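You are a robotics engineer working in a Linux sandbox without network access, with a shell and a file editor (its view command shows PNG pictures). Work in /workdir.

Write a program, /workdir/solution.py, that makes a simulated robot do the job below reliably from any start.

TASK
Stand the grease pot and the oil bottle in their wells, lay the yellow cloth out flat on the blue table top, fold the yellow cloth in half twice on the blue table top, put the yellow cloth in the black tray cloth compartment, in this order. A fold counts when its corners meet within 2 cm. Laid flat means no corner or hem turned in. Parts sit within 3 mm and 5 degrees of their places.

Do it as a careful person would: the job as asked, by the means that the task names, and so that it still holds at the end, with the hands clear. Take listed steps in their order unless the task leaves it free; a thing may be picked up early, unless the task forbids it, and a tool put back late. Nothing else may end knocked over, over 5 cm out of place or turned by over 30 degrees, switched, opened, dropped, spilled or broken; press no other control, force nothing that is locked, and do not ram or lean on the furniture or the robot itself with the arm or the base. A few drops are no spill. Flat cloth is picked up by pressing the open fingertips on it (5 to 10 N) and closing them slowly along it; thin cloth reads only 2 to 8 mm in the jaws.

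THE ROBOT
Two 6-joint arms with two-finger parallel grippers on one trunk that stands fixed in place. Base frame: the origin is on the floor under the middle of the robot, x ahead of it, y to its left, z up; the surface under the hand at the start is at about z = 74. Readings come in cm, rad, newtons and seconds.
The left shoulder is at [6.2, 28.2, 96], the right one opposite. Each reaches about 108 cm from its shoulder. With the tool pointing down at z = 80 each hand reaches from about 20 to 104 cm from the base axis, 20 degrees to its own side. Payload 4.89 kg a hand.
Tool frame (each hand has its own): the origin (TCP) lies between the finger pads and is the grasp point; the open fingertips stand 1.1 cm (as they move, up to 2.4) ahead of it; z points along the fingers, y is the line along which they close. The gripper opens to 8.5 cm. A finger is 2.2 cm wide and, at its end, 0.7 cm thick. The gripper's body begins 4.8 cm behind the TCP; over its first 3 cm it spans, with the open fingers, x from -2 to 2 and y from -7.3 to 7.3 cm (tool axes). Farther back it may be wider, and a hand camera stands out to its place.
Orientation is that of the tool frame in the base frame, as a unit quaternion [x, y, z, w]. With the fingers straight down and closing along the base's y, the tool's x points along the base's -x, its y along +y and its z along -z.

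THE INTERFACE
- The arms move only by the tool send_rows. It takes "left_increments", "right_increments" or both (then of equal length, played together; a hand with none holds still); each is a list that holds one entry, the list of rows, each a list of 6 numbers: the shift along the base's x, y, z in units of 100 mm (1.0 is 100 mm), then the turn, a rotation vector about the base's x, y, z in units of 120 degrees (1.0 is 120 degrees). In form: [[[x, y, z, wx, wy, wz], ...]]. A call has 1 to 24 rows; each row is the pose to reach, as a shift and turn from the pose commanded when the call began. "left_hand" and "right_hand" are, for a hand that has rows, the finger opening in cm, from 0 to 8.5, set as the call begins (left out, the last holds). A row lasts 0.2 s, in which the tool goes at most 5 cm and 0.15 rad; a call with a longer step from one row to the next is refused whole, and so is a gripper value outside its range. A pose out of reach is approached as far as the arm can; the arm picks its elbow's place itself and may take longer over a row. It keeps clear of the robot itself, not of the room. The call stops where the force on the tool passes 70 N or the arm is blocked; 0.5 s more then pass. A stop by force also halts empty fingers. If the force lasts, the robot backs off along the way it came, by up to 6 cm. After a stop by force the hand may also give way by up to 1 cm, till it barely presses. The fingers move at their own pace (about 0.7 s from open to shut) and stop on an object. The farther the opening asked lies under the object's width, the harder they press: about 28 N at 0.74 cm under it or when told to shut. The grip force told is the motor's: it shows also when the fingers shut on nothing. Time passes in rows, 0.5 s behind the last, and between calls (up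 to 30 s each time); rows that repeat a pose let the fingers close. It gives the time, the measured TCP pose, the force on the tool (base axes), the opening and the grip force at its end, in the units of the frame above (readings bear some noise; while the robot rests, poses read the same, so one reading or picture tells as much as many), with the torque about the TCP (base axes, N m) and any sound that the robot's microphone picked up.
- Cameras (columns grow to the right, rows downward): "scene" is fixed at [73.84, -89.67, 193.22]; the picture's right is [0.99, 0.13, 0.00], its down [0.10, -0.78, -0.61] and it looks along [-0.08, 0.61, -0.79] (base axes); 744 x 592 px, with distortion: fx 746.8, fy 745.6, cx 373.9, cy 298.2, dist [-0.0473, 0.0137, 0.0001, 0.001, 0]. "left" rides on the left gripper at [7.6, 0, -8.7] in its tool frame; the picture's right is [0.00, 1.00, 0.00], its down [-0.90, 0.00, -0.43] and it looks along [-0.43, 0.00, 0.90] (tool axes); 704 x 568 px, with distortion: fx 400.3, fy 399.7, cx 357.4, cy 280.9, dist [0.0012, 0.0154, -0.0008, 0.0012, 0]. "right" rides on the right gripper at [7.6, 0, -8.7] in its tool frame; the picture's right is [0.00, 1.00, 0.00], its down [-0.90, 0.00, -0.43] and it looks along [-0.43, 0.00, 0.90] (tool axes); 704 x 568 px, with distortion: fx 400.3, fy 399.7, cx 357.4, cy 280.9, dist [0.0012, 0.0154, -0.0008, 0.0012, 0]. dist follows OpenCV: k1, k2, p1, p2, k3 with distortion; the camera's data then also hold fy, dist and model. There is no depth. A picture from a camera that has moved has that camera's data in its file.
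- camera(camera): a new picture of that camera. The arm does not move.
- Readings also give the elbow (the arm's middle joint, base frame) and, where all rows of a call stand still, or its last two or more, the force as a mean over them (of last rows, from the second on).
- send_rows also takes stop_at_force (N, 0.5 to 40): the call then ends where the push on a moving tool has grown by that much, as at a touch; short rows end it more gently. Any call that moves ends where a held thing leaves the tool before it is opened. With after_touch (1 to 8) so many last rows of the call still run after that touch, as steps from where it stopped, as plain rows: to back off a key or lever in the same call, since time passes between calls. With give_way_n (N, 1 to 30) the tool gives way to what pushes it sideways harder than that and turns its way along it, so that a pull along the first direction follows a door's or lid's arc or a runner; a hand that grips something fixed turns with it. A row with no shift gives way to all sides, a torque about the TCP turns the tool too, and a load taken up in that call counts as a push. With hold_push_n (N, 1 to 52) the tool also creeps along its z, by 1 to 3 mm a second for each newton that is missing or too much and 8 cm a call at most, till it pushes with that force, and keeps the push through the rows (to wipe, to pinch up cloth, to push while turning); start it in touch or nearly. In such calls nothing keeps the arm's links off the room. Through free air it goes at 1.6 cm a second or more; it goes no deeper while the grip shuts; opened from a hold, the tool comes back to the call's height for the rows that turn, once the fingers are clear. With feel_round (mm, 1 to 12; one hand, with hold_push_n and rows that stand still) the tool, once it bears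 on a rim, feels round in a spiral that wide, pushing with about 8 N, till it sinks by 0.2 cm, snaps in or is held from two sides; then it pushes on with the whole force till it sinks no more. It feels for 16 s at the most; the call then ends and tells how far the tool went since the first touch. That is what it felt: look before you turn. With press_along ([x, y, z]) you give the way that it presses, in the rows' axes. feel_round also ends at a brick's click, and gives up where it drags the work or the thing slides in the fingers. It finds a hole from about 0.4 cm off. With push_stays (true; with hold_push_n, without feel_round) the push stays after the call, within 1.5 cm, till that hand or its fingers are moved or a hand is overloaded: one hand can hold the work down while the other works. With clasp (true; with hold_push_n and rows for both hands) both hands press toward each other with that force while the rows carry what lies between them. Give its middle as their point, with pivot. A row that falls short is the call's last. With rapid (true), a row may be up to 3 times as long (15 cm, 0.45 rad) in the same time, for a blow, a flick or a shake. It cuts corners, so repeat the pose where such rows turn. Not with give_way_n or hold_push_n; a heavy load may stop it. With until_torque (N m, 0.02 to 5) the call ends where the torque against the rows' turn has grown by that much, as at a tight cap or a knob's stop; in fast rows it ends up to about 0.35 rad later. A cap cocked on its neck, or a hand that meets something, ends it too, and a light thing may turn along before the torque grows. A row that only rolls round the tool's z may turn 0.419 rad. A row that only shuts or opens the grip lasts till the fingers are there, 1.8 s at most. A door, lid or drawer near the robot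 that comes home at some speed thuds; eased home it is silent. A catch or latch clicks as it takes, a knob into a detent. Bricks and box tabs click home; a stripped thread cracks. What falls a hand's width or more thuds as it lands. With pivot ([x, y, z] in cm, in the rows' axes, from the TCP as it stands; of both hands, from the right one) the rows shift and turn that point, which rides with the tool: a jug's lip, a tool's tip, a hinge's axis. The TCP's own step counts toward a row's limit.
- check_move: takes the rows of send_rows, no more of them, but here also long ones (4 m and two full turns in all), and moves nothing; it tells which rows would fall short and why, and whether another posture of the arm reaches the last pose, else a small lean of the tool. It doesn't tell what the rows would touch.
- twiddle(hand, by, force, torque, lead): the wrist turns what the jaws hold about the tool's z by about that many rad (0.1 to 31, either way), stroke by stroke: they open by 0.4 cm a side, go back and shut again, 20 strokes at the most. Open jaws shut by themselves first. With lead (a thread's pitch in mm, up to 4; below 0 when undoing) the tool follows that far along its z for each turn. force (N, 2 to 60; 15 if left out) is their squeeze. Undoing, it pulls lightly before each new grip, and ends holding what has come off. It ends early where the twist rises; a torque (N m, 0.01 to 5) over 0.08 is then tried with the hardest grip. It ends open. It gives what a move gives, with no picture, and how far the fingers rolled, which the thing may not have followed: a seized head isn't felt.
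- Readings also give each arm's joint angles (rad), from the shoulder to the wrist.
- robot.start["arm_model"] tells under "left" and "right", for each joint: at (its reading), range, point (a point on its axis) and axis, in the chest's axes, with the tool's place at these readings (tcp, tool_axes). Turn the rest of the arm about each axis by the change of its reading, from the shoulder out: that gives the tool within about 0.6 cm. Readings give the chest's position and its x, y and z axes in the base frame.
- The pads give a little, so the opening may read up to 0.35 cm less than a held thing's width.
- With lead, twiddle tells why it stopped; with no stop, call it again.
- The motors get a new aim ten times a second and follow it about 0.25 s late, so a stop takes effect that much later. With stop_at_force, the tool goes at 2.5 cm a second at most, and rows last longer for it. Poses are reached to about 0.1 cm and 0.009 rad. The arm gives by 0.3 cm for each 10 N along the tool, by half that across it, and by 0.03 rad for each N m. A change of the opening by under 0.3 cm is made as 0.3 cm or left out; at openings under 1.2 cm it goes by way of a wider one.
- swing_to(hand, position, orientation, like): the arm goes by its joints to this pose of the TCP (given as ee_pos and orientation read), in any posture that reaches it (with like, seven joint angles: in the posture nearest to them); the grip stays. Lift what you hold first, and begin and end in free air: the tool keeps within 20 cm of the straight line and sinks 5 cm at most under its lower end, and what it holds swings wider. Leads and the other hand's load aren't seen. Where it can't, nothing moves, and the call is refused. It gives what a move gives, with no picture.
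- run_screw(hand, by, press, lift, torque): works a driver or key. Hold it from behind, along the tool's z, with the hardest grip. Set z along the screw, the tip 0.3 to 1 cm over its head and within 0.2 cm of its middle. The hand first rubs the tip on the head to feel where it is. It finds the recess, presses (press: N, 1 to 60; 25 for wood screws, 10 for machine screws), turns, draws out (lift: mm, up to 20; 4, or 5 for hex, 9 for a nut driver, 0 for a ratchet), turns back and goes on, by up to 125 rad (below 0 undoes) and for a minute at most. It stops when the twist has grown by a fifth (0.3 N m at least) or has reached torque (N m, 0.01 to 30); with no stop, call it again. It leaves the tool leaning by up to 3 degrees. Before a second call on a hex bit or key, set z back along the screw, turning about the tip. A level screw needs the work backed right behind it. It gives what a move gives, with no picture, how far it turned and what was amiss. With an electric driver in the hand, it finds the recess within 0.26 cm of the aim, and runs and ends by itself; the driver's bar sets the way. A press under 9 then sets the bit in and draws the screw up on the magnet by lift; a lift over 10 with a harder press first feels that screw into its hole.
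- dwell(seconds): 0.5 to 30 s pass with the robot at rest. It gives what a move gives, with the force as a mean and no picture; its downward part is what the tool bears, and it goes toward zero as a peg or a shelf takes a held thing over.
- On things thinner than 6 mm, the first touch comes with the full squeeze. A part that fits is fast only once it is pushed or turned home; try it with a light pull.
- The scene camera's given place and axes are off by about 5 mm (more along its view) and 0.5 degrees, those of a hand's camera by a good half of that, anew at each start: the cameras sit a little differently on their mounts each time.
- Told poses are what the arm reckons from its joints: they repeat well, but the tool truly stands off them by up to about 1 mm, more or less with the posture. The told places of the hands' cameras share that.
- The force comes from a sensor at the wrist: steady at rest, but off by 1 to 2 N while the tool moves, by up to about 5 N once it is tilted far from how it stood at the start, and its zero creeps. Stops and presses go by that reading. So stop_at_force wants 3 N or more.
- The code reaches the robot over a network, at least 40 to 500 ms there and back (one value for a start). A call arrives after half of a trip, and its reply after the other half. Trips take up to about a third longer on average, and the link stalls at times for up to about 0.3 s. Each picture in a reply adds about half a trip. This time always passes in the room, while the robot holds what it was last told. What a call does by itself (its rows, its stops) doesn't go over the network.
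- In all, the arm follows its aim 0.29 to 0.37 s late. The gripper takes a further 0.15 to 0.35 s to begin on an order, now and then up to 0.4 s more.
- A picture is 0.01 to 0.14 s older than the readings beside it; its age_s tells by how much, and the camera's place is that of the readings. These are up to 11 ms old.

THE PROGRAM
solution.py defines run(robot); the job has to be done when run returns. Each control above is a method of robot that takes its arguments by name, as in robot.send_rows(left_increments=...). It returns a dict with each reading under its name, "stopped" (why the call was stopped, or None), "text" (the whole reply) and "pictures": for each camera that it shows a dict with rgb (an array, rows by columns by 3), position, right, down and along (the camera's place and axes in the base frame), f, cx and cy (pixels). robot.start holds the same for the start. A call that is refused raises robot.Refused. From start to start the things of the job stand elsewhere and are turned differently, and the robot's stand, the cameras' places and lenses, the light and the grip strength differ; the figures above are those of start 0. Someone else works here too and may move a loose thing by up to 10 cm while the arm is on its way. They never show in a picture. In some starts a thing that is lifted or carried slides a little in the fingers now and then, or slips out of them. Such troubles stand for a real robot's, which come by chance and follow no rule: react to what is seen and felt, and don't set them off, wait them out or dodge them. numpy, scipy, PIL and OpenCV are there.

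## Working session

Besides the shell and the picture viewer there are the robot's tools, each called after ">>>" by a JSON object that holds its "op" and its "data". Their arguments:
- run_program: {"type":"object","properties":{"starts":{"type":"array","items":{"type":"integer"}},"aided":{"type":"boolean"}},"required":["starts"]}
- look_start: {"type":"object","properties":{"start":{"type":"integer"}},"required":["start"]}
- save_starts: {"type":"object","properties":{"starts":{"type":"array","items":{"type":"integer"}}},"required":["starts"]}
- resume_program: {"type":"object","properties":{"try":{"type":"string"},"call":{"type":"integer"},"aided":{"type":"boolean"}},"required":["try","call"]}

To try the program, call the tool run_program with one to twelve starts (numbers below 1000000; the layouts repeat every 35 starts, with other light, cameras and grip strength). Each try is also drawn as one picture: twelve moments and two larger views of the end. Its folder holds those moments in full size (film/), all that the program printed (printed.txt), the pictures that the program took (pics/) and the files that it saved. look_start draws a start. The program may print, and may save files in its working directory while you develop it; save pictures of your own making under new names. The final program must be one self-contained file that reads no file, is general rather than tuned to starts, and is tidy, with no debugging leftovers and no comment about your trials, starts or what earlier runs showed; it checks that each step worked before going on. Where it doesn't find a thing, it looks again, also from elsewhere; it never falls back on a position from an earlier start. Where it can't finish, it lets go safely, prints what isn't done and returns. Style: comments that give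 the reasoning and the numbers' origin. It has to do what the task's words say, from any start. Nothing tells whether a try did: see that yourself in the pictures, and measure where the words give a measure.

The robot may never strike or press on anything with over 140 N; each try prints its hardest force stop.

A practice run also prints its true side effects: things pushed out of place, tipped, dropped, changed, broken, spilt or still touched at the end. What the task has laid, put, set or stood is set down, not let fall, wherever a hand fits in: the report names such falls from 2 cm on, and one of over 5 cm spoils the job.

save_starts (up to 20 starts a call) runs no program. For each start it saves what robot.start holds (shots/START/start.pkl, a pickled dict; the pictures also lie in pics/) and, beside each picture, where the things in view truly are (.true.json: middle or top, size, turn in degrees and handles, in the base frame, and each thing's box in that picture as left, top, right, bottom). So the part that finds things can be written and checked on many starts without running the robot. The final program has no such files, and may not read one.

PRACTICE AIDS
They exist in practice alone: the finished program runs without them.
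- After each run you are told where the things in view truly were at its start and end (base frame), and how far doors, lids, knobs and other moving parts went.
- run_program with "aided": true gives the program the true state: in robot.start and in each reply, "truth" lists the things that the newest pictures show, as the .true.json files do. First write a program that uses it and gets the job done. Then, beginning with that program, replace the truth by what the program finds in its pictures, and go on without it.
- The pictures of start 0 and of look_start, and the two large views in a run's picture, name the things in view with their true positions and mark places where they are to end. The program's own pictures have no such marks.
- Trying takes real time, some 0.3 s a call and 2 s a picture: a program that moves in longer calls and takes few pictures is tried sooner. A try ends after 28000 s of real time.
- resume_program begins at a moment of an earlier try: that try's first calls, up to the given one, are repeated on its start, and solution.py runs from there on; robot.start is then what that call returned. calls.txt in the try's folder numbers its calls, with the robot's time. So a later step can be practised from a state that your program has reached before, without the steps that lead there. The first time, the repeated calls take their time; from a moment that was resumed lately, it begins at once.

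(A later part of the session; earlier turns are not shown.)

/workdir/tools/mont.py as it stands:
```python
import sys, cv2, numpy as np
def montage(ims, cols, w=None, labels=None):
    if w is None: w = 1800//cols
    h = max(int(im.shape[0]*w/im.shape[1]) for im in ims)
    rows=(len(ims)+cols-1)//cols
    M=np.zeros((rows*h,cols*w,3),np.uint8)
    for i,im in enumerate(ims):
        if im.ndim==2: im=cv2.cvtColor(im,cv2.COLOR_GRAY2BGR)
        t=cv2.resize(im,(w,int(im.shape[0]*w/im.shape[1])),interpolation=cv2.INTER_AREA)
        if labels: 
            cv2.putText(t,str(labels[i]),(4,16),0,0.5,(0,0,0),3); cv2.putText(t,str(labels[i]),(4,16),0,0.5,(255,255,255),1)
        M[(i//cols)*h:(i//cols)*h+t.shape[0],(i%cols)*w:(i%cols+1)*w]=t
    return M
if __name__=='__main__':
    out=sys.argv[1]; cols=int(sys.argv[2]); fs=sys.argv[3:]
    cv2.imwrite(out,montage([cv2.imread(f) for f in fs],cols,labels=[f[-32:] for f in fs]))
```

View /workdir/tmp/m1.jpg

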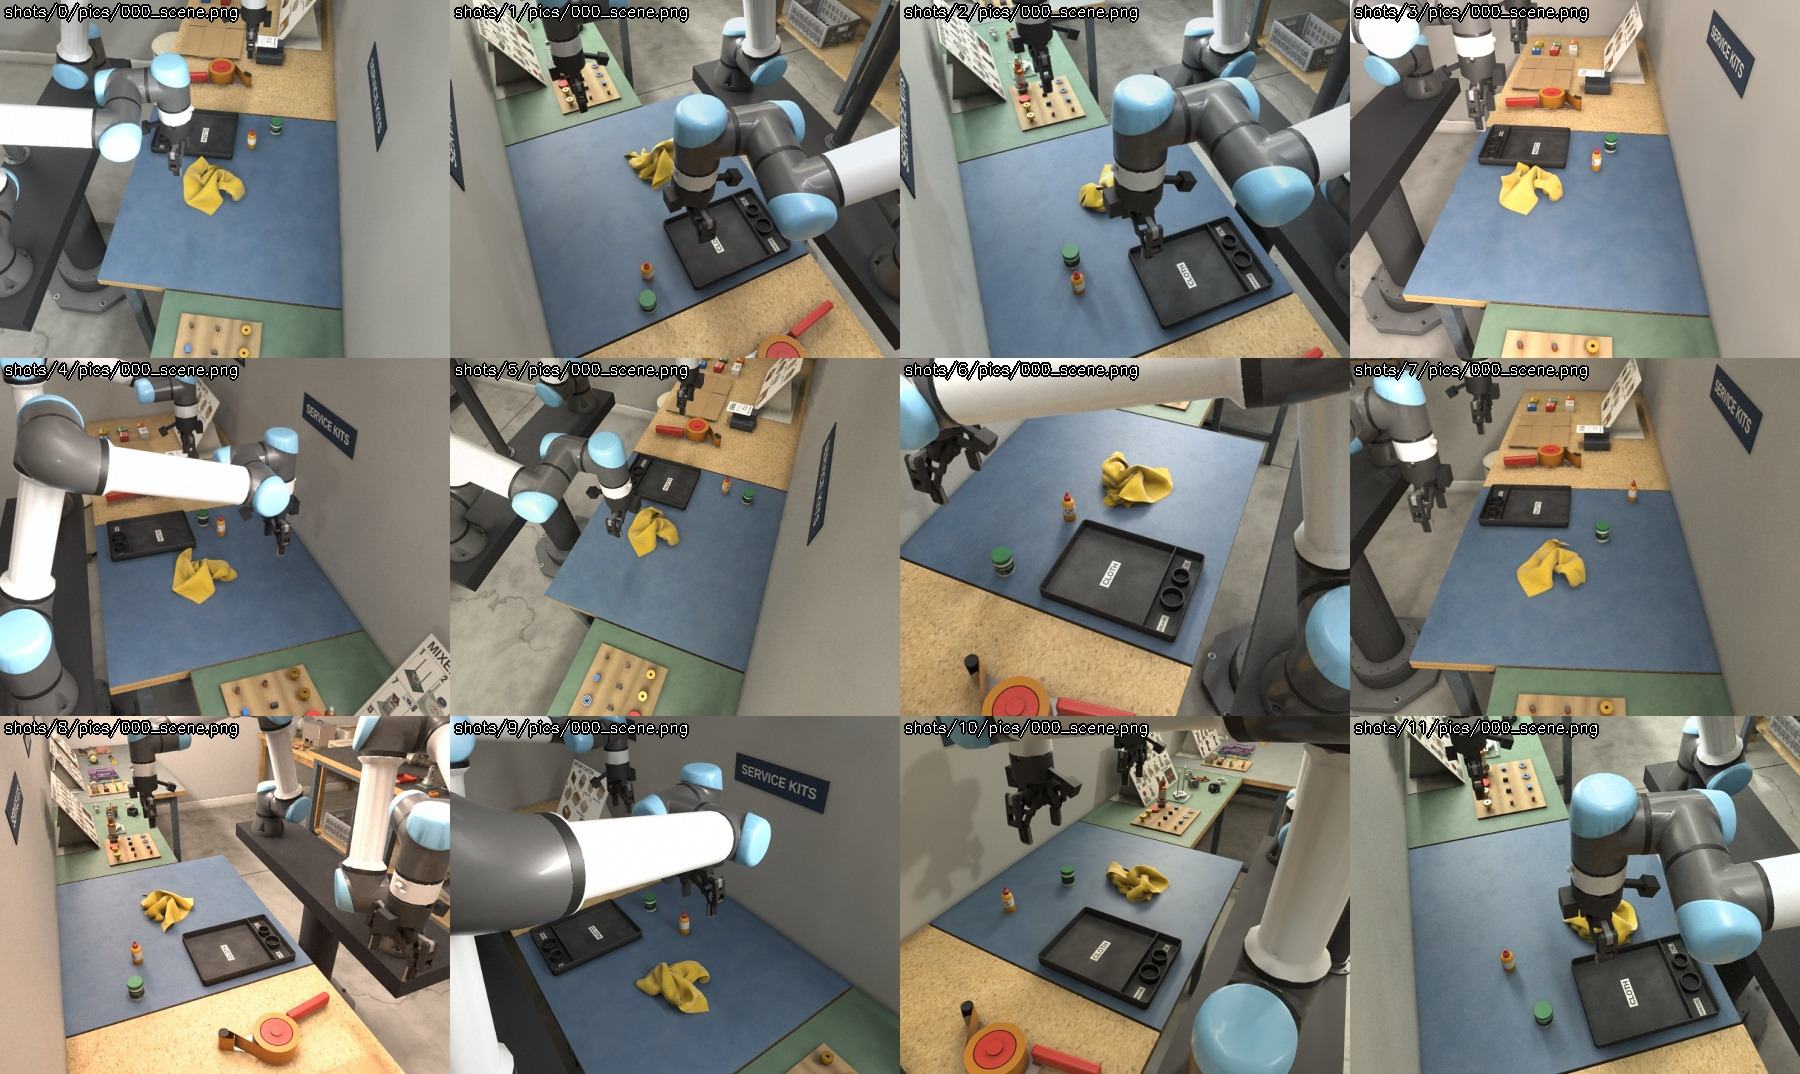

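```bash
cd /workdir; python3 tools/mont.py tmp/m4.jpg 4 $(for i in $(seq 1 6); do echo shots/$i/pics/000_right.png shots/$i/pics/000_left.png; done)
python3 - <<'E'
import json,pickle,glob,numpy as np
for i in list(range(37))+[70,71,105]:
    T={}
    for c in ['scene','left','right']:
        for t in json.load(open(f'shots/{i}/pics/000_{c}.true.json'))['things']: T[t['name']]=t
    d=pickle.load(open(f'shots/{i}/start.pkl','rb'))
    c=T['yellow cloth']
    print(i,np.array(c['own_corners']).tolist(), d['left_ee_pos'],d['right_ee_pos'], d['pictures']['left']['rgb'].shape, d['pictures']['left']['f'])
E
```

```text
0 [[68.7, -2.6, 74.4], [59.7, 1.5, 74.1], [52.6, 11.4, 75.2], [59.2, -12.0, 74.1]] [66.98, 29.38, 108.82] [53.25, -17.42, 107.33] (568, 704, 3) 400.3
1 [[54.6, -27.6, 74.1], [48.2, -17.4, 74.1], [51.0, -11.0, 74.1], [36.1, -27.6, 74.1]] [53.2, 17.71, 101.76] [63.94, -28.9, 101.08] (568, 704, 3) 400.3
2 [[59.5, -8.3, 74.1], [49.8, -6.9, 74.1], [48.3, 2.7, 75.3], [47.6, -21.0, 74.1]] [57.34, 25.96, 105.39] [62.11, -20.48, 109.09] (568, 704, 3) 400.3
3 [[68.5, -11.3, 74.5], [59.0, -7.9, 74.1], [52.9, 1.4, 76.3], [59.2, -20.3, 74.1]] [53.59, 16.6, 109.0] [52.16, -20.52, 105.74] (568, 704, 3) 400.3
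4 [[62.3, -6.4, 74.1], [51.1, -2.3, 74.1], [50.5, 7.0, 78.1], [47.9, -15.6, 74.1]] [56.15, 32.65, 99.05] [66.69, -23.92, 99.19] (568, 704, 3) 400.3
5 [[75.9, -11.7, 74.6], [66.2, -9.1, 74.1], [66.3, -3.9, 75.5], [64.4, -23.3, 74.1]] [64.69, 26.13, 103.45] [63.78, -24.82, 98.49] (568, 704, 3) 400.3
6 [[62.7, -4.2, 74.4], [55.3, 0.9, 74.1], [57.4, 8.7, 75.5], [47.2, -11.5, 74.1]] [68.69, 38.18, 102.2] [59.83, -8.5, 100.98] (568, 704, 3) 400.3
7 [[83.4, -16.6, 74.7], [75.8, -11.0, 74.1], [79.2, -4.3, 76.3], [69.4, -22.9, 74.1]] [52.98, 18.31, 103.44] [51.04, -23.22, 100.36] (568, 704, 3) 400.3
8 [[70.3, -15.7, 75.8], [66.1, -4.8, 74.1], [67.4, 5.9, 74.5], [52.6, -9.9, 74.1]] [36.17, 64.95, 103.77] [64.31, -16.1, 104.45] (568, 704, 3) 400.3
9 [[59.9, -11.0, 74.3], [49.7, -8.9, 74.1], [50.2, -1.5, 74.1], [52.5, -22.1, 74.1]] [64.86, 41.62, 104.53] [54.15, -14.44, 103.21] (568, 704, 3) 400.3
10 [[57.4, -13.3, 74.1], [47.0, -11.2, 74.1], [47.1, -6.6, 75.3], [45.8, -24.9, 74.1]] [52.15, 20.57, 107.14] [54.84, -24.95, 103.26] (568, 704, 3) 400.3
11 [[56.7, -6.7, 74.3], [48.3, -1.7, 74.1], [49.0, 3.0, 75.7], [45.9, -14.2, 74.1]] [57.32, 19.23, 107.28] [70.69, -31.16, 102.37] (568, 704, 3) 400.3
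12 [[75.8, -10.5, 74.6], [67.9, -4.8, 74.1], [66.8, 4.8, 74.1], [61.2, -16.2, 74.1]] [62.92, 29.54, 102.39] [67.71, -31.4, 102.29] (568, 704, 3) 400.3
13 [[78.9, -21.8, 74.4], [71.0, -15.5, 74.1], [73.9, -11.1, 75.5], [66.0, -28.8, 74.1]] [66.48, 29.39, 101.77] [59.63, -30.94, 99.78] (568, 704, 3) 400.3
14 [[58.5, -7.2, 74.5], [49.3, -2.1, 74.1], [52.1, 3.8, 75.5], [47.3, -14.9, 74.1]] [57.84, 28.14, 108.85] [60.83, -30.6, 107.18] (568, 704, 3) 400.3
15 [[62.6, -15.4, 74.4], [53.2, -12.1, 74.1], [51.6, -4.2, 74.1], [51.4, -25.6, 74.1]] [58.09, 23.16, 100.27] [60.24, -27.11, 103.35] (568, 704, 3) 400.3
16 [[79.6, -14.5, 74.8], [72.0, -9.8, 74.1], [73.3, -4.5, 74.7], [67.8, -22.1, 74.1]] [70.47, 34.4, 101.15] [53.85, -15.6, 108.47] (568, 704, 3) 400.3
17 [[70.2, -0.4, 74.2], [60.4, 3.5, 74.1], [57.5, 10.7, 78.9], [60.5, -10.6, 74.2]] [57.98, 38.51, 102.77] [53.19, -17.73, 105.93] (568, 704, 3) 400.3
18 [[60.0, -12.5, 74.4], [50.5, -10.1, 74.1], [48.0, -1.5, 77.4], [51.5, -23.5, 74.1]] [58.94, 25.55, 108.06] [68.83, -36.74, 105.99] (568, 704, 3) 400.3
19 [[69.1, -6.9, 74.6], [62.3, -1.1, 74.1], [61.3, 9.5, 74.1], [55.5, -13.4, 74.1]] [57.46, 34.07, 105.52] [53.75, -15.9, 102.23] (568, 704, 3) 400.3
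20 [[71.2, -22.5, 75.0], [64.5, -13.0, 74.1], [67.7, -4.9, 74.1], [54.3, -22.8, 74.1]] [63.74, 36.15, 108.38] [65.39, -24.71, 101.9] (568, 704, 3) 400.3
21 [[62.6, -20.4, 74.1], [56.1, -11.2, 74.1], [57.0, -2.2, 74.1], [45.6, -21.5, 74.2]] [50.21, 24.99, 107.11] [60.93, -24.32, 102.02] (568, 704, 3) 400.3
22 [[77.8, -7.3, 74.1], [67.8, -3.4, 74.1], [67.1, 1.0, 77.4], [67.8, -17.5, 74.1]] [64.95, 35.48, 99.86] [60.79, -20.36, 109.3] (568, 704, 3) 400.3
23 [[69.2, -16.0, 74.1], [60.7, -9.2, 74.1], [62.1, 0.2, 74.9], [52.8, -20.2, 74.1]] [53.34, 17.15, 98.49] [54.53, -29.09, 102.27] (568, 704, 3) 400.3
24 [[70.8, -41.0, 74.3], [63.4, -35.2, 74.1], [66.4, -31.0, 76.7], [58.2, -46.9, 74.1]] [62.14, 6.53, 100.65] [43.36, -40.78, 103.26] (568, 704, 3) 400.3
25 [[56.3, -33.5, 74.1], [44.7, -30.7, 74.1], [42.1, -21.6, 74.9], [45.5, -44.5, 74.1]] [56.0, 2.07, 107.89] [44.02, -42.42, 106.49] (568, 704, 3) 400.3
26 [[57.2, -21.6, 74.2], [51.0, -12.6, 74.1], [54.8, -3.5, 74.6], [39.9, -22.7, 74.2]] [52.86, 18.74, 105.63] [59.43, -31.68, 101.99] (568, 704, 3) 400.3
27 [[57.9, -6.6, 74.5], [48.2, -5.1, 74.1], [49.6, 1.6, 74.2], [49.2, -18.5, 74.1]] [57.17, 22.4, 99.05] [64.44, -30.63, 104.14] (568, 704, 3) 400.3
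28 [[63.7, -13.8, 74.6], [55.7, -8.6, 74.1], [57.7, -4.1, 75.1], [50.6, -22.2, 74.1]] [68.35, 34.84, 103.22] [64.0, -25.12, 105.94] (568, 704, 3) 400.3
29 [[60.9, -5.4, 74.8], [52.6, -0.5, 74.1], [53.7, 3.9, 77.4], [47.2, -11.7, 74.1]] [51.42, 35.52, 106.14] [53.11, -17.94, 107.26] (568, 704, 3) 400.3
30 [[79.8, -10.5, 74.2], [69.4, -8.8, 74.1], [68.1, -5.1, 75.1], [72.1, -21.7, 74.1]] [68.55, 17.77, 99.73] [62.19, -31.58, 99.34] (568, 704, 3) 400.3
31 [[55.1, -5.9, 74.4], [48.6, 1.3, 74.1], [51.8, 5.8, 74.3], [41.6, -11.6, 74.1]] [62.75, 46.9, 106.43] [55.08, -10.56, 104.18] (568, 704, 3) 400.3
32 [[70.1, -8.6, 74.1], [60.5, -4.1, 74.1], [59.4, 6.0, 74.3], [59.7, -16.8, 74.1]] [60.91, 28.59, 99.06] [58.22, -18.47, 108.89] (568, 704, 3) 400.3
33 [[76.9, 1.8, 74.2], [66.9, 3.4, 74.1], [64.4, 12.5, 74.1], [66.8, -10.4, 74.1]] [64.78, 42.7, 106.46] [58.38, -22.47, 103.1] (568, 704, 3) 400.3
34 [[56.9, -17.6, 74.7], [48.9, -10.9, 74.1], [50.7, -2.3, 74.1], [39.4, -20.3, 74.1]] [56.33, 25.6, 101.97] [64.31, -24.02, 103.63] (568, 704, 3) 400.3
35 [[68.7, -2.6, 74.4], [59.7, 1.5, 74.1], [52.6, 11.4, 75.2], [59.2, -12.0, 74.1]] [54.97, 33.32, 104.0] [68.75, -25.64, 103.67] (568, 704, 3) 400.3
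36 [[54.6, -27.6, 74.1], [48.2, -17.4, 74.1], [51.0, -11.0, 74.1], [36.1, -27.6, 74.1]] [62.56, 16.6, 101.55] [52.57, -19.53, 105.23] (568, 704, 3) 400.3
70 [[68.7, -2.6, 74.4], [59.7, 1.5, 74.1], [52.6, 11.4, 75.2], [59.2, -12.0, 74.1]] [68.38, 42.61, 100.22] [54.59, -12.69, 105.8] (568, 704, 3) 400.3
71 [[54.6, -27.6, 74.1], [48.2, -17.4, 74.1], [51.0, -11.0, 74.1], [36.1, -27.6, 74.1]] [59.29, 24.23, 100.59] [61.03, -22.87, 100.25] (568, 704, 3) 400.3
105 [[68.7, -2.6, 74.4], [59.7, 1.5, 74.1], [52.6, 11.4, 75.2], [59.2, -12.0, 74.1]] [36.5, 65.08, 99.71] [59.12, -18.64, 100.41] (568, 704, 3) 400.3
```

View /workdir/tmp/m4.jpg

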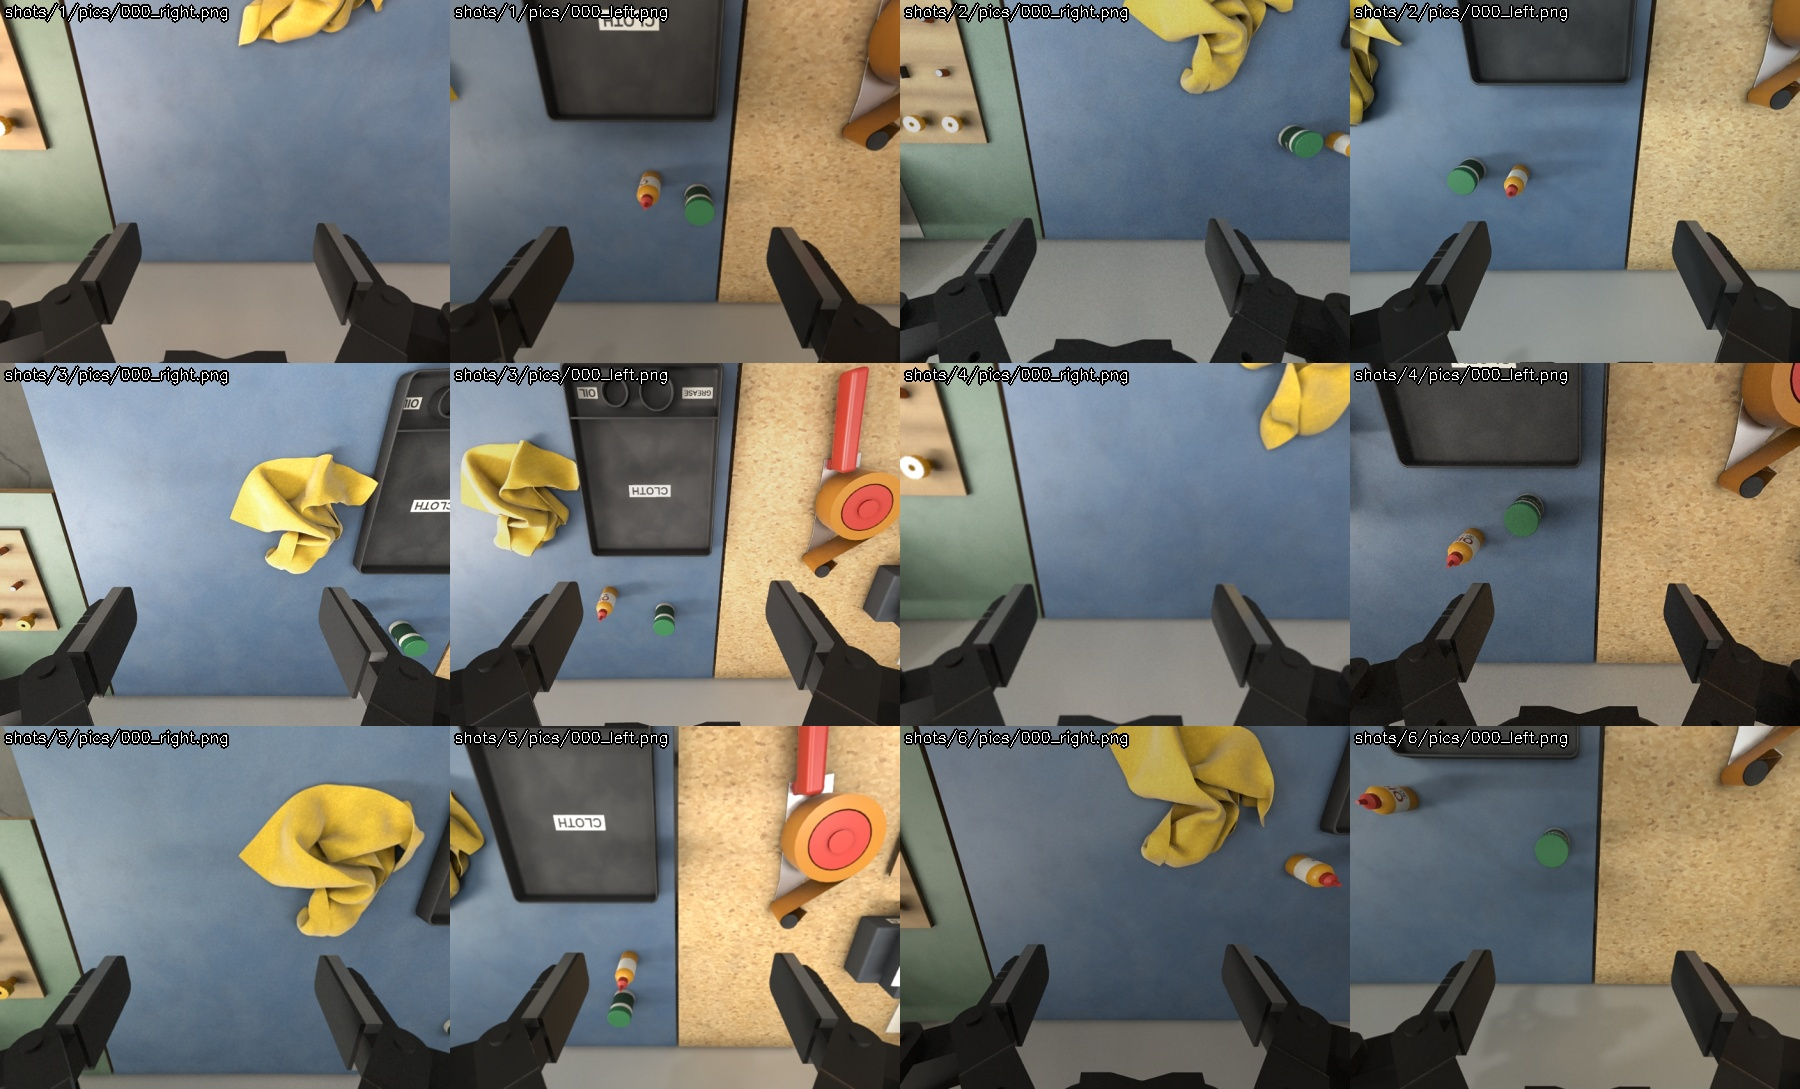

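View /workdir/tmp/m3.jpg

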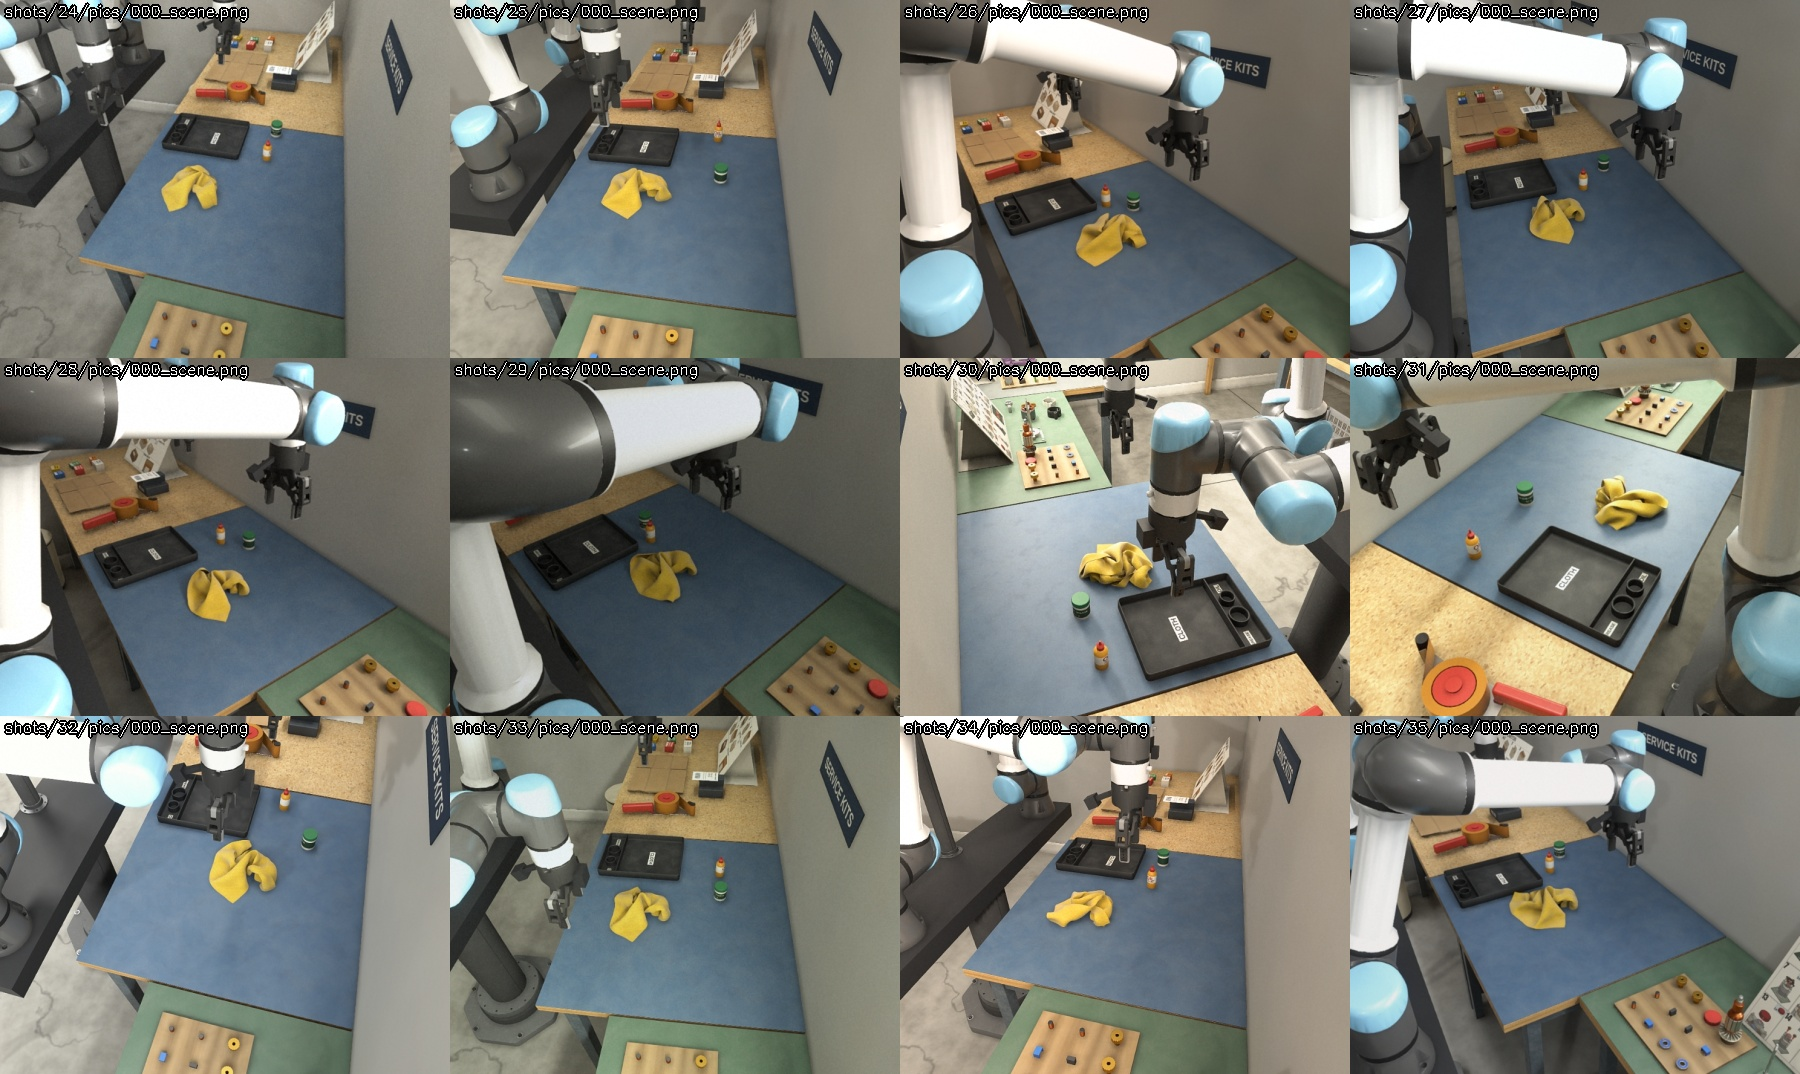

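```bash
cd /workdir; mkdir -p dev; cat > dev/explib.py <<'E'
import numpy as np, cv2, pickle, time, os
from scipy.spatial.transform import Rotation as Rot
R_DOWN = np.diag([-1.0, 1.0, -1.0])
def rz(a): return Rot.from_rotvec([0,0,a]).as_matrix()
def ry(a): return Rot.from_rotvec([0,a,0]).as_matrix()
def rx(a): return Rot.from_rotvec([a,0,0]).as_matrix()
def down(yaw=0.0, pitch=0.0, roll=0.0):
    return rz(np.radians(yaw)) @ ry(np.radians(pitch)) @ rx(np.radians(roll)) @ R_DOWN
class B:
    def __init__(s, robot):
        s.r = robot; s.last = robot.start; s.n = 0; s.t0=time.time()
    def pose(s, h):
        return np.array(s.last[h+'_ee_pos'],float), Rot.from_quat(s.last[h+'_orientation']).as_matrix()
    def rep(s, tag=''):
        L=s.last
        print(f"[{time.time()-s.t0:6.1f}] t={L['time_s']} {tag} stop={L['stopped']} pics={list(L.get('pictures',{}))}")
        for h in ('left','right'):
            print('     ',h,L[h+'_ee_pos'],'F',L[h+'_contact_force'],'gap',L[h+'_finger_gap'],L[h+'_grasp_force'])
    def path(s, paths, grip=None, tag='', **kw):
        n = len(next(iter(paths.values())))
        for i in range(0,n,24):
            a = dict(kw)
            for h,ps in paths.items():
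                p0,R0 = s.pose(h)
                a[h+'_increments'] = [[list((p-p0)/10)+list(Rot.from_matrix(R@R0.T).as_rotvec()/np.radians(120)) for p,R in ps[i:i+24]]]
                if grip and h in grip: a[h+'_hand']=grip[h]
            s.last = s.r.send_rows(**a)
            s.rep(tag)
            if s.last['stopped']: break
        return s.last
    def go(s, step=4.0, grip=None, tag='', n=None, kw={}, **goals):
        m=1; G={}
        for h,(p,R) in goals.items():
            p0,R0=s.pose(h); p=np.array(p,float) if p is not None else p0; R=R0 if R is None else R
            w=Rot.from_matrix(R@R0.T).as_rotvec()
            m=max(m,int(np.ceil(np.linalg.norm(p-p0)/step)),int(np.ceil(np.linalg.norm(w)/0.13)))
            G[h]=(p0,R0,p,w)
        if n: m=max(m,n)
        paths={h:[(p0+(p-p0)*k/m, Rot.from_rotvec(w*k/m).as_matrix()@R0) for k in range(1,m+1)] for h,(p0,R0,p,w) in G.items()}
        return s.path(paths,grip,tag,**kw)
    def still(s, hands, n=1, grip=None, tag='', **kw):
        a=dict(kw)
        for h in hands:
            a[h+'_increments']=[[[0]*6]*n]
            if grip and h in grip: a[h+'_hand']=grip[h]
        s.last=s.r.send_rows(**a); s.rep(tag); return s.last
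    def pic(s, cam, tag=''):
        r=s.r.camera(camera=cam); P=r['pictures'][cam]
        s.n+=1
        pickle.dump(dict(pic=P,truth=r.get('truth'),reply={k:v for k,v in r.items() if k not in('pictures','truth')}),open(f'p{s.n:03d}_{cam}_{tag}.pkl','wb'))
        s.truth=r.get('truth')
        print(f'[{time.time()-s.t0:6.1f}] pic',s.n,cam,tag, s.cloth())
        return P
    def cloth(s):
        T=s.truth
        if not T: return None
        if isinstance(T,dict): T=T.get('things',T)
        for t in T:
            if t['name']=='yellow cloth': return t
E
cat > dev/e1.py <<'E'
def run(robot):
    b=B(robot)
    print(os.getcwd(), os.listdir('.'), os.path.exists('/workdir/dev'), os.cpu_count())
    print(robot.start.get('truth'))
    print([a for a in dir(robot)])
    b.go(left=([45,22,100],down()), right=([50,-25,105],down()))
    print(b.last['text']); print(b.last.keys())
    b.pic('left','tray')
    b.go(left=([42,22,86],down()))
    b.pic('left','wells')
    b.go(left=([45,42,105],down()))
    b.go(right=([57,-2,110],down()))
    b.pic('right','cloth')
    c=np.array([59.2,-12.0,74.1])
    b.go(right=([59.2,-10.5,86],down(90)),grip={'right':4.0})
    b.pic('right','corner')
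    b.go(right=([59.2,-9.5,78],down(90)))
    b.go(right=([59.2,-9.5,73],down(90)),step=0.5,kw=dict(stop_at_force=4))
    print(b.last['text'])
    b.pic('right','touch')
    b.still(['right'],6,hold_push_n=7)
    for g in (3,2,1,0):
        b.still(['right'],3,grip={'right':g},hold_push_n=7)
    print(b.last['text'])
    b.pic('right','pinched')
    p,R=b.pose('right')
    b.go(right=(p+[0,0,8],R),step=1.5)
    b.pic('right','lift'); b.pic('scene','lift')
    b.go(right=([59,-9.5,125],R),step=3)
    b.pic('right','hang'); b.pic('scene','hang')
    b.last=robot.dwell(seconds=2); b.rep()
    b.pic('scene','hang')
E
cat dev/explib.py dev/e1.py > solution.py
```

```text
(no output)
```

>>> {"op": "run_program", "data": {"starts": [0], "aided": true}}

```text
start 0: the program ran to its end; ended at 40 s after 26 calls; force stops 0; side effects: kit cloth is still touched; picture: runs/004_start0/film.png
truly, at the start (base frame, cm): grease pot middle [77.4, 27.9, 76.7], turned -50.0 degrees; oil bottle middle [69.3, 19.3, 78.2], turned 151.0 degrees; yellow cloth middle [59.3, -0.4, 76.1], its own corners [[68.7, -2.6, 74.4], [59.7, 1.5, 74.1], [52.6, 11.4, 75.2], [59.2, -12.0, 74.1]], 30% lying open; blue table top top [64.8, -1.3, 74.0], turned 90.0 degrees; black tray cloth compartment top [52.0, 22.2, 74.4], turned 90.0 degrees; black tray middle [48.8, 22.2, 75.5], turned -90.0 degrees; red tape gun middle [50.2, 54.4, 76.9], turned 10.0 degrees; copper choke middle [59.5, -48.5, 75.8], turned -90.0 degrees
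truly, at the end (base frame, cm): grease pot middle [77.4, 27.9, 76.7], turned -50.0 degrees; oil bottle middle [69.3, 19.3, 78.2], turned 151.0 degrees; yellow cloth middle [59.2, -7.9, 103.0], its own corners [[53.9, -10.0, 97.0], [64.5, -1.6, 85.6], [57.5, -11.5, 93.5], [60.0, -11.2, 123.2]], 15% lying open; blue table top top [64.8, -1.3, 74.0], turned 90.0 degrees; black tray cloth compartment top [52.0, 22.2, 74.4], turned 90.0 degrees; red tape gun middle [50.2, 54.4, 76.9], turned 10.0 degrees; black tray middle [48.8, 22.2, 75.5], turned -90.0 degrees
truly, parts that move: brown carton right wall turns from 90 (shut) to 0 (open) degrees: 2 at the start, 2 to 2 on the way, 2 at the end
he tool's z of: [4.189, -1.745]
chest position: [-0.02, 0.0, 95.99]
chest axes: [[1.0, 0.0, 0.0002], [0.0, 1.0, 0.0], [-0.0002, 0.0, 1.0]]
[  45.3] pic 6 right pinched {'name': 'yellow cloth', 'centre': [59.4, -0.5, 76.1], 'corners': [[47.9, 0.3, 74.1], [60.1, -11.1, 74.9], [69.1, -2.3, 74.1], [51.7, 11.2, 74.3]], 'top_z': 80.9, 'own_corners': [[68.7, -2.6, 74.4], [59.7, 1.5, 74.1], [51.7, 11.2, 74.3], [60.1, -11.1, 74.9]], 'lies_open': 0.28}
[  49.8] t=32.1  stop=None pics=[]
      left [44.99, 41.99, 105.02] F [0.5, 0.1, 0.1] gap 8.53 0.0
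      right [59.14, -9.52, 84.37] F [-1.0, 0.2, -0.8] gap 0.23 11.9
[  51.0] pic 7 right lift {'name': 'yellow cloth', 'centre': [59.4, -0.6, 76.5], 'corners': [[47.8, 3.6, 74.1], [59.1, -11.2, 83.1], [69.1, -2.3, 74.1], [49.2, 10.1, 74.2]], 'top_z': 83.1, 'own_corners': [[68.7, -2.6, 74.4], [59.7, 1.5, 74.1], [49.2, 10.1, 74.2], [60.1, -11.2, 82.6]], 'lies_open': 0.27}
[  52.3] pic 8 scene lift {'name': 'yellow cloth', 'centre': [59.4, -0.6, 76.5], 'corners': [[47.8, 3.6, 74.1], [59.1, -11.2, 83.1], [69.1, -2.3, 74.1], [49.2, 10.1, 74.2]], 'top_z': 83.1, 'own_corners': [[68.7, -2.6, 74.4], [59.7, 1.5, 74.1], [49.2, 10.1, 74.2], [60.1, -11.2, 82.6]], 'lies_open': 0.27}
[  60.7] t=36.3  stop=None pics=[]
      left [45.0, 42.0, 105.02] F [0.6, 0.0, 0.3] gap 8.53 0.0
      right [59.0, -9.51, 124.99] F [-1.8, -0.3, -1.2] gap 0.23 11.7
[  61.9] pic 9 right hang {'name': 'yellow cloth', 'centre': [59.2, -8.0, 103.0], 'corners': [[50.7, -11.1, 94.5], [63.3, -14.8, 94.7], [63.6, -1.2, 85.6], [57.5, -1.5, 92.0]], 'top_z': 123.7, 'own_corners': [[54.2, -10.8, 97.0], [63.6, -1.2, 85.6], [58.2, -11.9, 93.5], [60.0, -11.2, 123.3]], 'lies_open': 0.15}
[  63.3] pic 10 scene hang {'name': 'yellow cloth', 'centre': [59.2, -7.8, 103.0], 'corners': [[50.2, -10.6, 94.6], [63.5, -14.4, 94.6], [66.2, -6.0, 88.0], [55.4, -2.4, 93.7]], 'top_z': 123.7, 'own_corners': [[54.2, -10.7, 97.0], [63.6, -1.1, 85.6], [57.6, -11.6, 93.5], [60.0, -11.2, 123.2]], 'lies_open': 0.16}
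[  67.3] t=39.6  stop=None pics=[]
      left [44.99, 41.99, 105.02] F [0.7, 0.2, 0.5] gap 8.53 0.0
      right [59.0, -9.51, 124.96] F [-1.6, 0.2, -1.4] gap 0.23 11.7
[  68.7] pic 11 scene hang {'name': 'yellow cloth', 'centre': [59.3, -8.0, 103.0], 'corners': [[50.2, -9.9, 94.5], [62.5, -15.2, 94.7], [66.5, -7.2, 88.1], [56.2, -2.2, 93.6]], 'top_z': 123.7, 'own_corners': [[54.0, -10.0, 97.0], [64.7, -2.0, 85.6], [57.5, -11.5, 93.5], [60.0, -11.2, 123.2]], 'lies_open': 0.15}
```

```bash
cd /workdir; ls -R runs/004_start0; cut -c1-260 runs/004_start0/printed.txt | head -120; cat runs/004_start0/calls.txt | cut -c1-200
```

```text
runs/004_start0:
calls.txt
film
film.png
p001_left_tray.pkl
p002_left_wells.pkl
p003_right_cloth.pkl
p004_right_corner.pkl
p005_right_touch.pkl
p006_right_pinched.pkl
p007_right_lift.pkl
p008_scene_lift.pkl
p009_right_hang.pkl
p010_scene_hang.pkl
p011_scene_hang.pkl
pics
printed.txt
solution.py

runs/004_start0/film:
00_0s.png
01_7s.png
02_13s.png
03_13s.png
04_18s.png
05_24s.png
06_30s.png
07_33s.png
08_37s.png
09_37s.png
10_40s.png
11_40s.png

runs/004_start0/pics:
000_left.json
000_left.png
000_right.json
000_right.png
000_scene.json
000_scene.png
002_left.json
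002_left.png
004_left.json
004_left.png
008_right.json
008_right.png
011_right.json
011_right.png
014_right.json
014_right.png
023_right.json
023_right.png
025_right.json
025_right.png
026_scene.json
026_scene.png
028_right.json
028_right.png
029_scene.json
029_scene.png
031_scene.json
031_scene.png
/workdir/runs/004_start0 ['.link', 'solution.py', 'printed.txt', 'pics'] True 2
[{'name': 'grease pot', 'centre': [77.4, 27.9, 76.7], 'size': [4.2, 4.2, 5.4], 'yaw': -50.0, 'tilt': 0, 'foot_top_z': [74.0, 79.4]}, {'name': 'oil bottle', 'centre': [69.3, 19.3, 78.2], 'size': [3.0, 3.0, 8.4], 'yaw': 151.0, 'tilt': 0, 'foot_top_z': [74.0, 82.
['Refused', '__class__', '__delattr__', '__dict__', '__dir__', '__doc__', '__eq__', '__firstlineno__', '__format__', '__ge__', '__getattr__', '__getattribute__', '__getstate__', '__gt__', '__hash__', '__init__', '__init_subclass__', '__le__', '__lt__', '__modu
[   1.2] t=2.2  stop=None pics=[]
      left [44.99, 22.02, 99.97] F [0.7, 0.2, 0.1] gap 8.53 0.0
      right [49.99, -25.0, 104.99] F [-0.1, 1.1, 0.0] gap 8.53 0.0
time_s: 2.2
left_ee_pos: [44.99, 22.02, 99.97]
left_orientation: [0.0, 1.0, 0.002, 0.003]
left_contact_force: [0.7, 0.2, 0.1]
left_moment: [-0.01, 0.09, 0.02]
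left_finger_gap: 8.53
left_grasp_force: 0.0
left_joint angles: [0.166, -0.117, 0.0, 2.054, 1.943, 1.574, 0.164]
left_elbow: [1.01, 42.1, 138.19]
right_ee_pos: [49.99, -25.0, 104.99]
right_orientation: [0.0, 1.0, 0.0, 0.001]
right_contact_force: [-0.1, 1.1, 0.0]
right_moment: [-0.15, -0.01, 0.01]
right_finger_gap: 8.53
right_grasp_force: 0.0
right_joint angles: [0.08, -0.07, 0.0, 1.876, 1.81, 1.571, 0.08]
right_elbow: [2.99, -41.47, 138.41]
left joints allow a turn about the tool's z of: [3.142, -2.793]
right joints allow a turn about the tool's z of: [2.967, -3.142]
chest position: [0.0, 0.0, 95.99]
chest axes: [[1.0, 0.0, -0.0001], [0.0, 1.0, -0.0001], [0.0001, 0.0001, 1.0]]
dict_keys(['stopped', 'text', 'time_s', 'left_ee_pos', 'left_orientation', 'left_contact_force', 'left_moment', 'left_finger_gap', 'left_grasp_force', 'left_joint angles', 'left_elbow', 'right_ee_pos', 'right_orientation', 'right_contact_force', 'right_moment'
[   2.3] pic 1 left tray {'name': 'yellow cloth', 'centre': [59.3, -0.4, 76.1], 'corners': [[47.8, 2.5, 74.1], [59.2, -12.0, 74.1], [69.1, -2.3, 74.1], [52.6, 11.4, 75.2]], 'top_z': 80.8, 'own_corners': [[68.7, -2.6, 74.4], [59.7, 1.5, 74.1], [52.6, 11.4, 75.2
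[   3.3] t=4.2  stop=None pics=[]
      left [42.01, 22.0, 86.0] F [0.2, 0.3, 0.4] gap 8.53 0.2
      right [49.99, -24.98, 105.0] F [-0.3, 1.4, 0.1] gap 8.53 0.0
[   4.3] pic 2 left wells {'name': 'yellow cloth', 'centre': [59.3, -0.4, 76.1], 'corners': [[47.8, 2.5, 74.1], [59.2, -12.0, 74.1], [69.1, -2.3, 74.1], [52.6, 11.4, 75.2]], 'top_z': 80.8, 'own_corners': [[68.7, -2.6, 74.4], [59.7, 1.5, 74.1], [52.6, 11.4, 75.
[   5.7] t=6.6  stop=None pics=[]
      left [44.97, 41.97, 105.03] F [0.1, -0.2, -0.1] gap 8.53 0.1
      right [49.99, -24.98, 105.0] F [-0.7, 0.4, 0.3] gap 8.53 0.1
[   7.5] t=8.9  stop=None pics=[]
      left [44.99, 42.01, 105.03] F [0.6, -0.4, -0.1] gap 8.53 0.1
      right [57.01, -1.99, 109.94] F [-0.7, 0.6, -0.1] gap 8.53 0.0
[   8.5] pic 3 right cloth {'name': 'yellow cloth', 'centre': [59.3, -0.4, 76.1], 'corners': [[47.8, 2.5, 74.1], [59.2, -12.0, 74.1], [69.1, -2.3, 74.1], [52.6, 11.4, 75.2]], 'top_z': 80.8, 'own_corners': [[68.7, -2.6, 74.4], [59.7, 1.5, 74.1], [52.6, 11.4, 75
[  10.8] t=12.6  stop=None pics=[]
      left [44.98, 42.0, 105.03] F [0.2, -0.3, 0.2] gap 8.53 0.1
      right [59.21, -10.56, 85.99] F [-0.6, 0.9, 0.2] gap 3.99 0.0
[  12.1] pic 4 right corner {'name': 'yellow cloth', 'centre': [59.3, -0.4, 76.1], 'corners': [[47.8, 2.5, 74.1], [59.2, -12.0, 74.1], [69.1, -2.3, 74.1], [52.6, 11.4, 75.2]], 'top_z': 80.8, 'own_corners': [[68.7, -2.6, 74.4], [59.7, 1.5, 74.1], [52.6, 11.4, 7
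[  13.0] t=14.2  stop=None pics=[]
      left [44.98, 42.0, 105.03] F [0.4, -0.1, 0.2] gap 8.53 0.0
      right [59.2, -9.46, 78.07] F [-0.8, 0.0, 0.4] gap 3.99 0.0
[  15.1] t=16.1  stop=stopped in row 6 (right hand): the force on the tool changed by as much as was asked; the commanded pose now lies on the row's line, as far along as the tool got pics=[]
      left [44.99, 42.0, 105.02] F [1.0, 0.0, 0.2] gap 8.53 0.1
      right [59.21, -9.45, 76.44] F [-1.1, 0.3, 1.0] gap 3.99 0.5
time_s: 16.1
left_ee_pos: [44.99, 42.0, 105.02]
left_orientation: [0.001, 1.0, -0.001, -0.001]
left_contact_force: [1.0, 0.0, 0.2]
left_moment: [0.0, 0.12, 0.01]
left_finger_gap: 8.53
left_grasp_force: 0.1
left_joint angles: [-0.351, -0.281, 0.0, 2.046, 1.763, 1.571, -0.353]
left_elbow: [-4.8, 37.28, 136.8]
right_ee_pos: [59.21, -9.45, 76.44]
right_orientation: [0.708, -0.706, 0.001, 0.001]
right_contact_force: [-1.1, 0.3, 1.0]
right_moment: [-0.02, -0.11, 0.03]
right_finger_gap: 3.99
right_grasp_force: 0.5
right_joint angles: [0.333, 0.635, 0.0, 1.789, 2.423, 1.573, -1.241]
right_elbow: [29.61, -33.1, 130.2]
right joints allow a turn about the tool's z of: [4.189, -1.745]
chest position: [0.0, 0.0, 95.99]
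chest axes: [[1.0, 0.0, 0.0], [0.0, 1.0, 0.0], [0.0, 0.0, 1.0]]
stopped in row 6 (right hand): the force on the tool changed by as much as was asked; the commanded pose now lies on the row's line, as far along as the tool got
[  16.3] pic 5 right touch {'name': 'yellow cloth', 'centre': [59.3, -0.4, 76.1], 'corners': [[47.8, 2.5, 74.1], [59.2, -12.0, 74.1], [69.1, -2.3, 74.1], [52.6, 11.4, 75.2]], 'top_z': 80.8, 'own_corners': [[68.7, -2.6, 74.4], [59.7, 1.5, 74.1], [52.6, 11.4, 75
[  19.9] t=18.4  stop=None pics=[]
      left [44.98, 42.0, 105.03] F [0.5, 0.1, 0.3] gap 8.53 0.0
      right [59.24, -9.45, 76.4] F [-1.8, -0.7, 6.9] gap 4.03 1.2
[  23.5] t=20.2  stop=None pics=[]
      left [44.97, 42.0, 105.03] F [1.0, 0.1, 0.1] gap 8.53 0.0
      right [59.12, -9.44, 76.53] F [-3.0, 1.2, 8.1] gap 2.92 2.5
[  26.9] t=22.0  stop=None pics=[]
      left [44.98, 42.0, 105.03] F [0.8, 0.1, 0.2] gap 8.53 0.1
      right [59.14, -9.44, 76.61] F [-1.7, -0.4, 5.3] gap 1.95 0.9
[  30.0] t=23.6  stop=None pics=[]
      left [44.97, 42.0, 105.03] F [0.7, 0.0, 0.5] gap 8.53 0.1
      right [59.15, -9.44, 76.62] F [-3.4, 0.4, 8.0] gap 1.07 5.0
[  43.6] t=29.8  stop=None pics=[]
      left [44.98, 42.0, 105.03] F [0.9, 0.3, 0.4] gap 8.53 0.0
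      right [59.16, -9.43, 76.61] F [-2.8, -0.8, 7.2] gap 0.23 11.9
time_s: 29.8
left_ee_pos: [44.98, 42.0, 105.03]
left_orientation: [0.001, 1.0, -0.001, -0.001]
left_contact_force: [0.9, 0.3, 0.4]
left_mean force: [0.8, 0.14, 0.21]
left_moment: [-0.05, 0.11, 0.01]
left_finger_gap: 8.53
left_grasp_force: 0.0
left_joint angles: [-0.351, -0.281, 0.0, 2.046, 1.763, 1.571, -0.353]
left_elbow: [-4.8, 37.28, 136.8]
right_ee_pos: [59.16, -9.43, 76.61]
right_orientation: [0.708, -0.707, -0.002, -0.002]
right_contact_force: [-2.8, -0.8, 7.2]
right_mean force: [-2.9, -0.67, 7.17]
right_moment: [-0.04, -0.08, 0.02]
right_finger_gap: 0.23
right_grasp_force: 11.9
right_joint angles: [0.33, 0.632, 0.0, 1.792, 2.426, 1.566, -1.243]
right_elbow: [29.5, -33.2, 130.3]
right joints allow a turn about the tool's z of: [4.189, -1.745]
chest position: [-0.02, 0.0, 95.99]
chest axes: [[1.0, 0.0, 0.0002], [0.0, 1.0, 0.0], [-0.0002, 0.0, 1.0]]
[  45.3] pic 6 right pinched {'name': 'yellow cloth', 'centre': [59.4, -0.5, 76.1], 'corners': [[47.9, 0.3, 74.1], [60.1, -11.1, 74.9], [69.1, -2.3, 74.1], [51.7, 11.2, 74.3]], 'top_z': 80.9, 'own_corners': [[68.7, -2.6, 74.4], [59.7, 1.5, 74.1], [51.7, 11.2, 
[  49.8] t=32.1  stop=None pics=[]
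      left [44.99, 41.99, 105.02] F [0.5, 0.1, 0.1] gap 8.53 0.0
      right [59.14, -9.52, 84.37] F [-1.0, 0.2, -0.8] gap 0.23 11.9
[  51.0] pic 7 right lift {'name': 'yellow cloth', 'centre': [59.4, -0.6, 76.5], 'corners': [[47.8, 3.6, 74.1], [59.1, -11.2, 83.1], [69.1, -2.3, 74.1], [49.2, 10.1, 74.2]], 'top_z': 83.1, 'own_corners': [[68.7, -2.6, 74.4], [59.7, 1.5, 74.1], [49.2, 10.1, 74.
[  52.3] pic 8 scene lift {'name': 'yellow cloth', 'centre': [59.4, -0.6, 76.5], 'corners': [[47.8, 3.6, 74.1], [59.1, -11.2, 83.1], [69.1, -2.3, 74.1], [49.2, 10.1, 74.2]], 'top_z': 83.1, 'own_corners': [[68.7, -2.6, 74.4], [59.7, 1.5, 74.1], [49.2, 10.1, 74.
[  60.7] t=36.3  stop=None pics=[]
      left [45.0, 42.0, 105.02] F [0.6, 0.0, 0.3] gap 8.53 0.0
      right [59.0, -9.51, 124.99] F [-1.8, -0.3, -1.2] gap 0.23 11.7
[  61.9] pic 9 right hang {'name': 'yellow cloth', 'centre': [59.2, -8.0, 103.0], 'corners': [[50.7, -11.1, 94.5], [63.3, -14.8, 94.7], [63.6, -1.2, 85.6], [57.5, -1.5, 92.0]], 'top_z': 123.7, 'own_corners': [[54.2, -10.8, 97.0], [63.6, -1.2, 85.6], [58.2, -11
[  63.3] pic 10 scene hang {'name': 'yellow cloth', 'centre': [59.2, -7.8, 103.0], 'corners': [[50.2, -10.6, 94.6], [63.5, -14.4, 94.6], [66.2, -6.0, 88.0], [55.4, -2.4, 93.7]], 'top_z': 123.7, 'own_corners': [[54.2, -10.7, 97.0], [63.6, -1.1, 85.6], [57.6, -1
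1 2.2 s send_rows
2 2.4 s camera
3 4.2 s send_rows
4 4.3 s camera
5 6.6 s send_rows
6 8.9 s send_rows
7 9.1 s camera
8 12.6 s send_rows
9 12.7 s camera
10 14.2 s send_rows
11 16.1 s send_rows
12 16.2 s camera
13 18.4 s send_rows
14 20.2 s send_rows
15 22.0 s send_rows
16 23.6 s send_rows
17 29.8 s send_rows
18 30.0 s camera
19 32.1 s send_rows
20 32.3 s camera
21 32.6 s camera
22 36.3 s send_rows
23 36.5 s camera
24 36.8 s camera
25 39.6 s dwell
26 39.8 s camera
```

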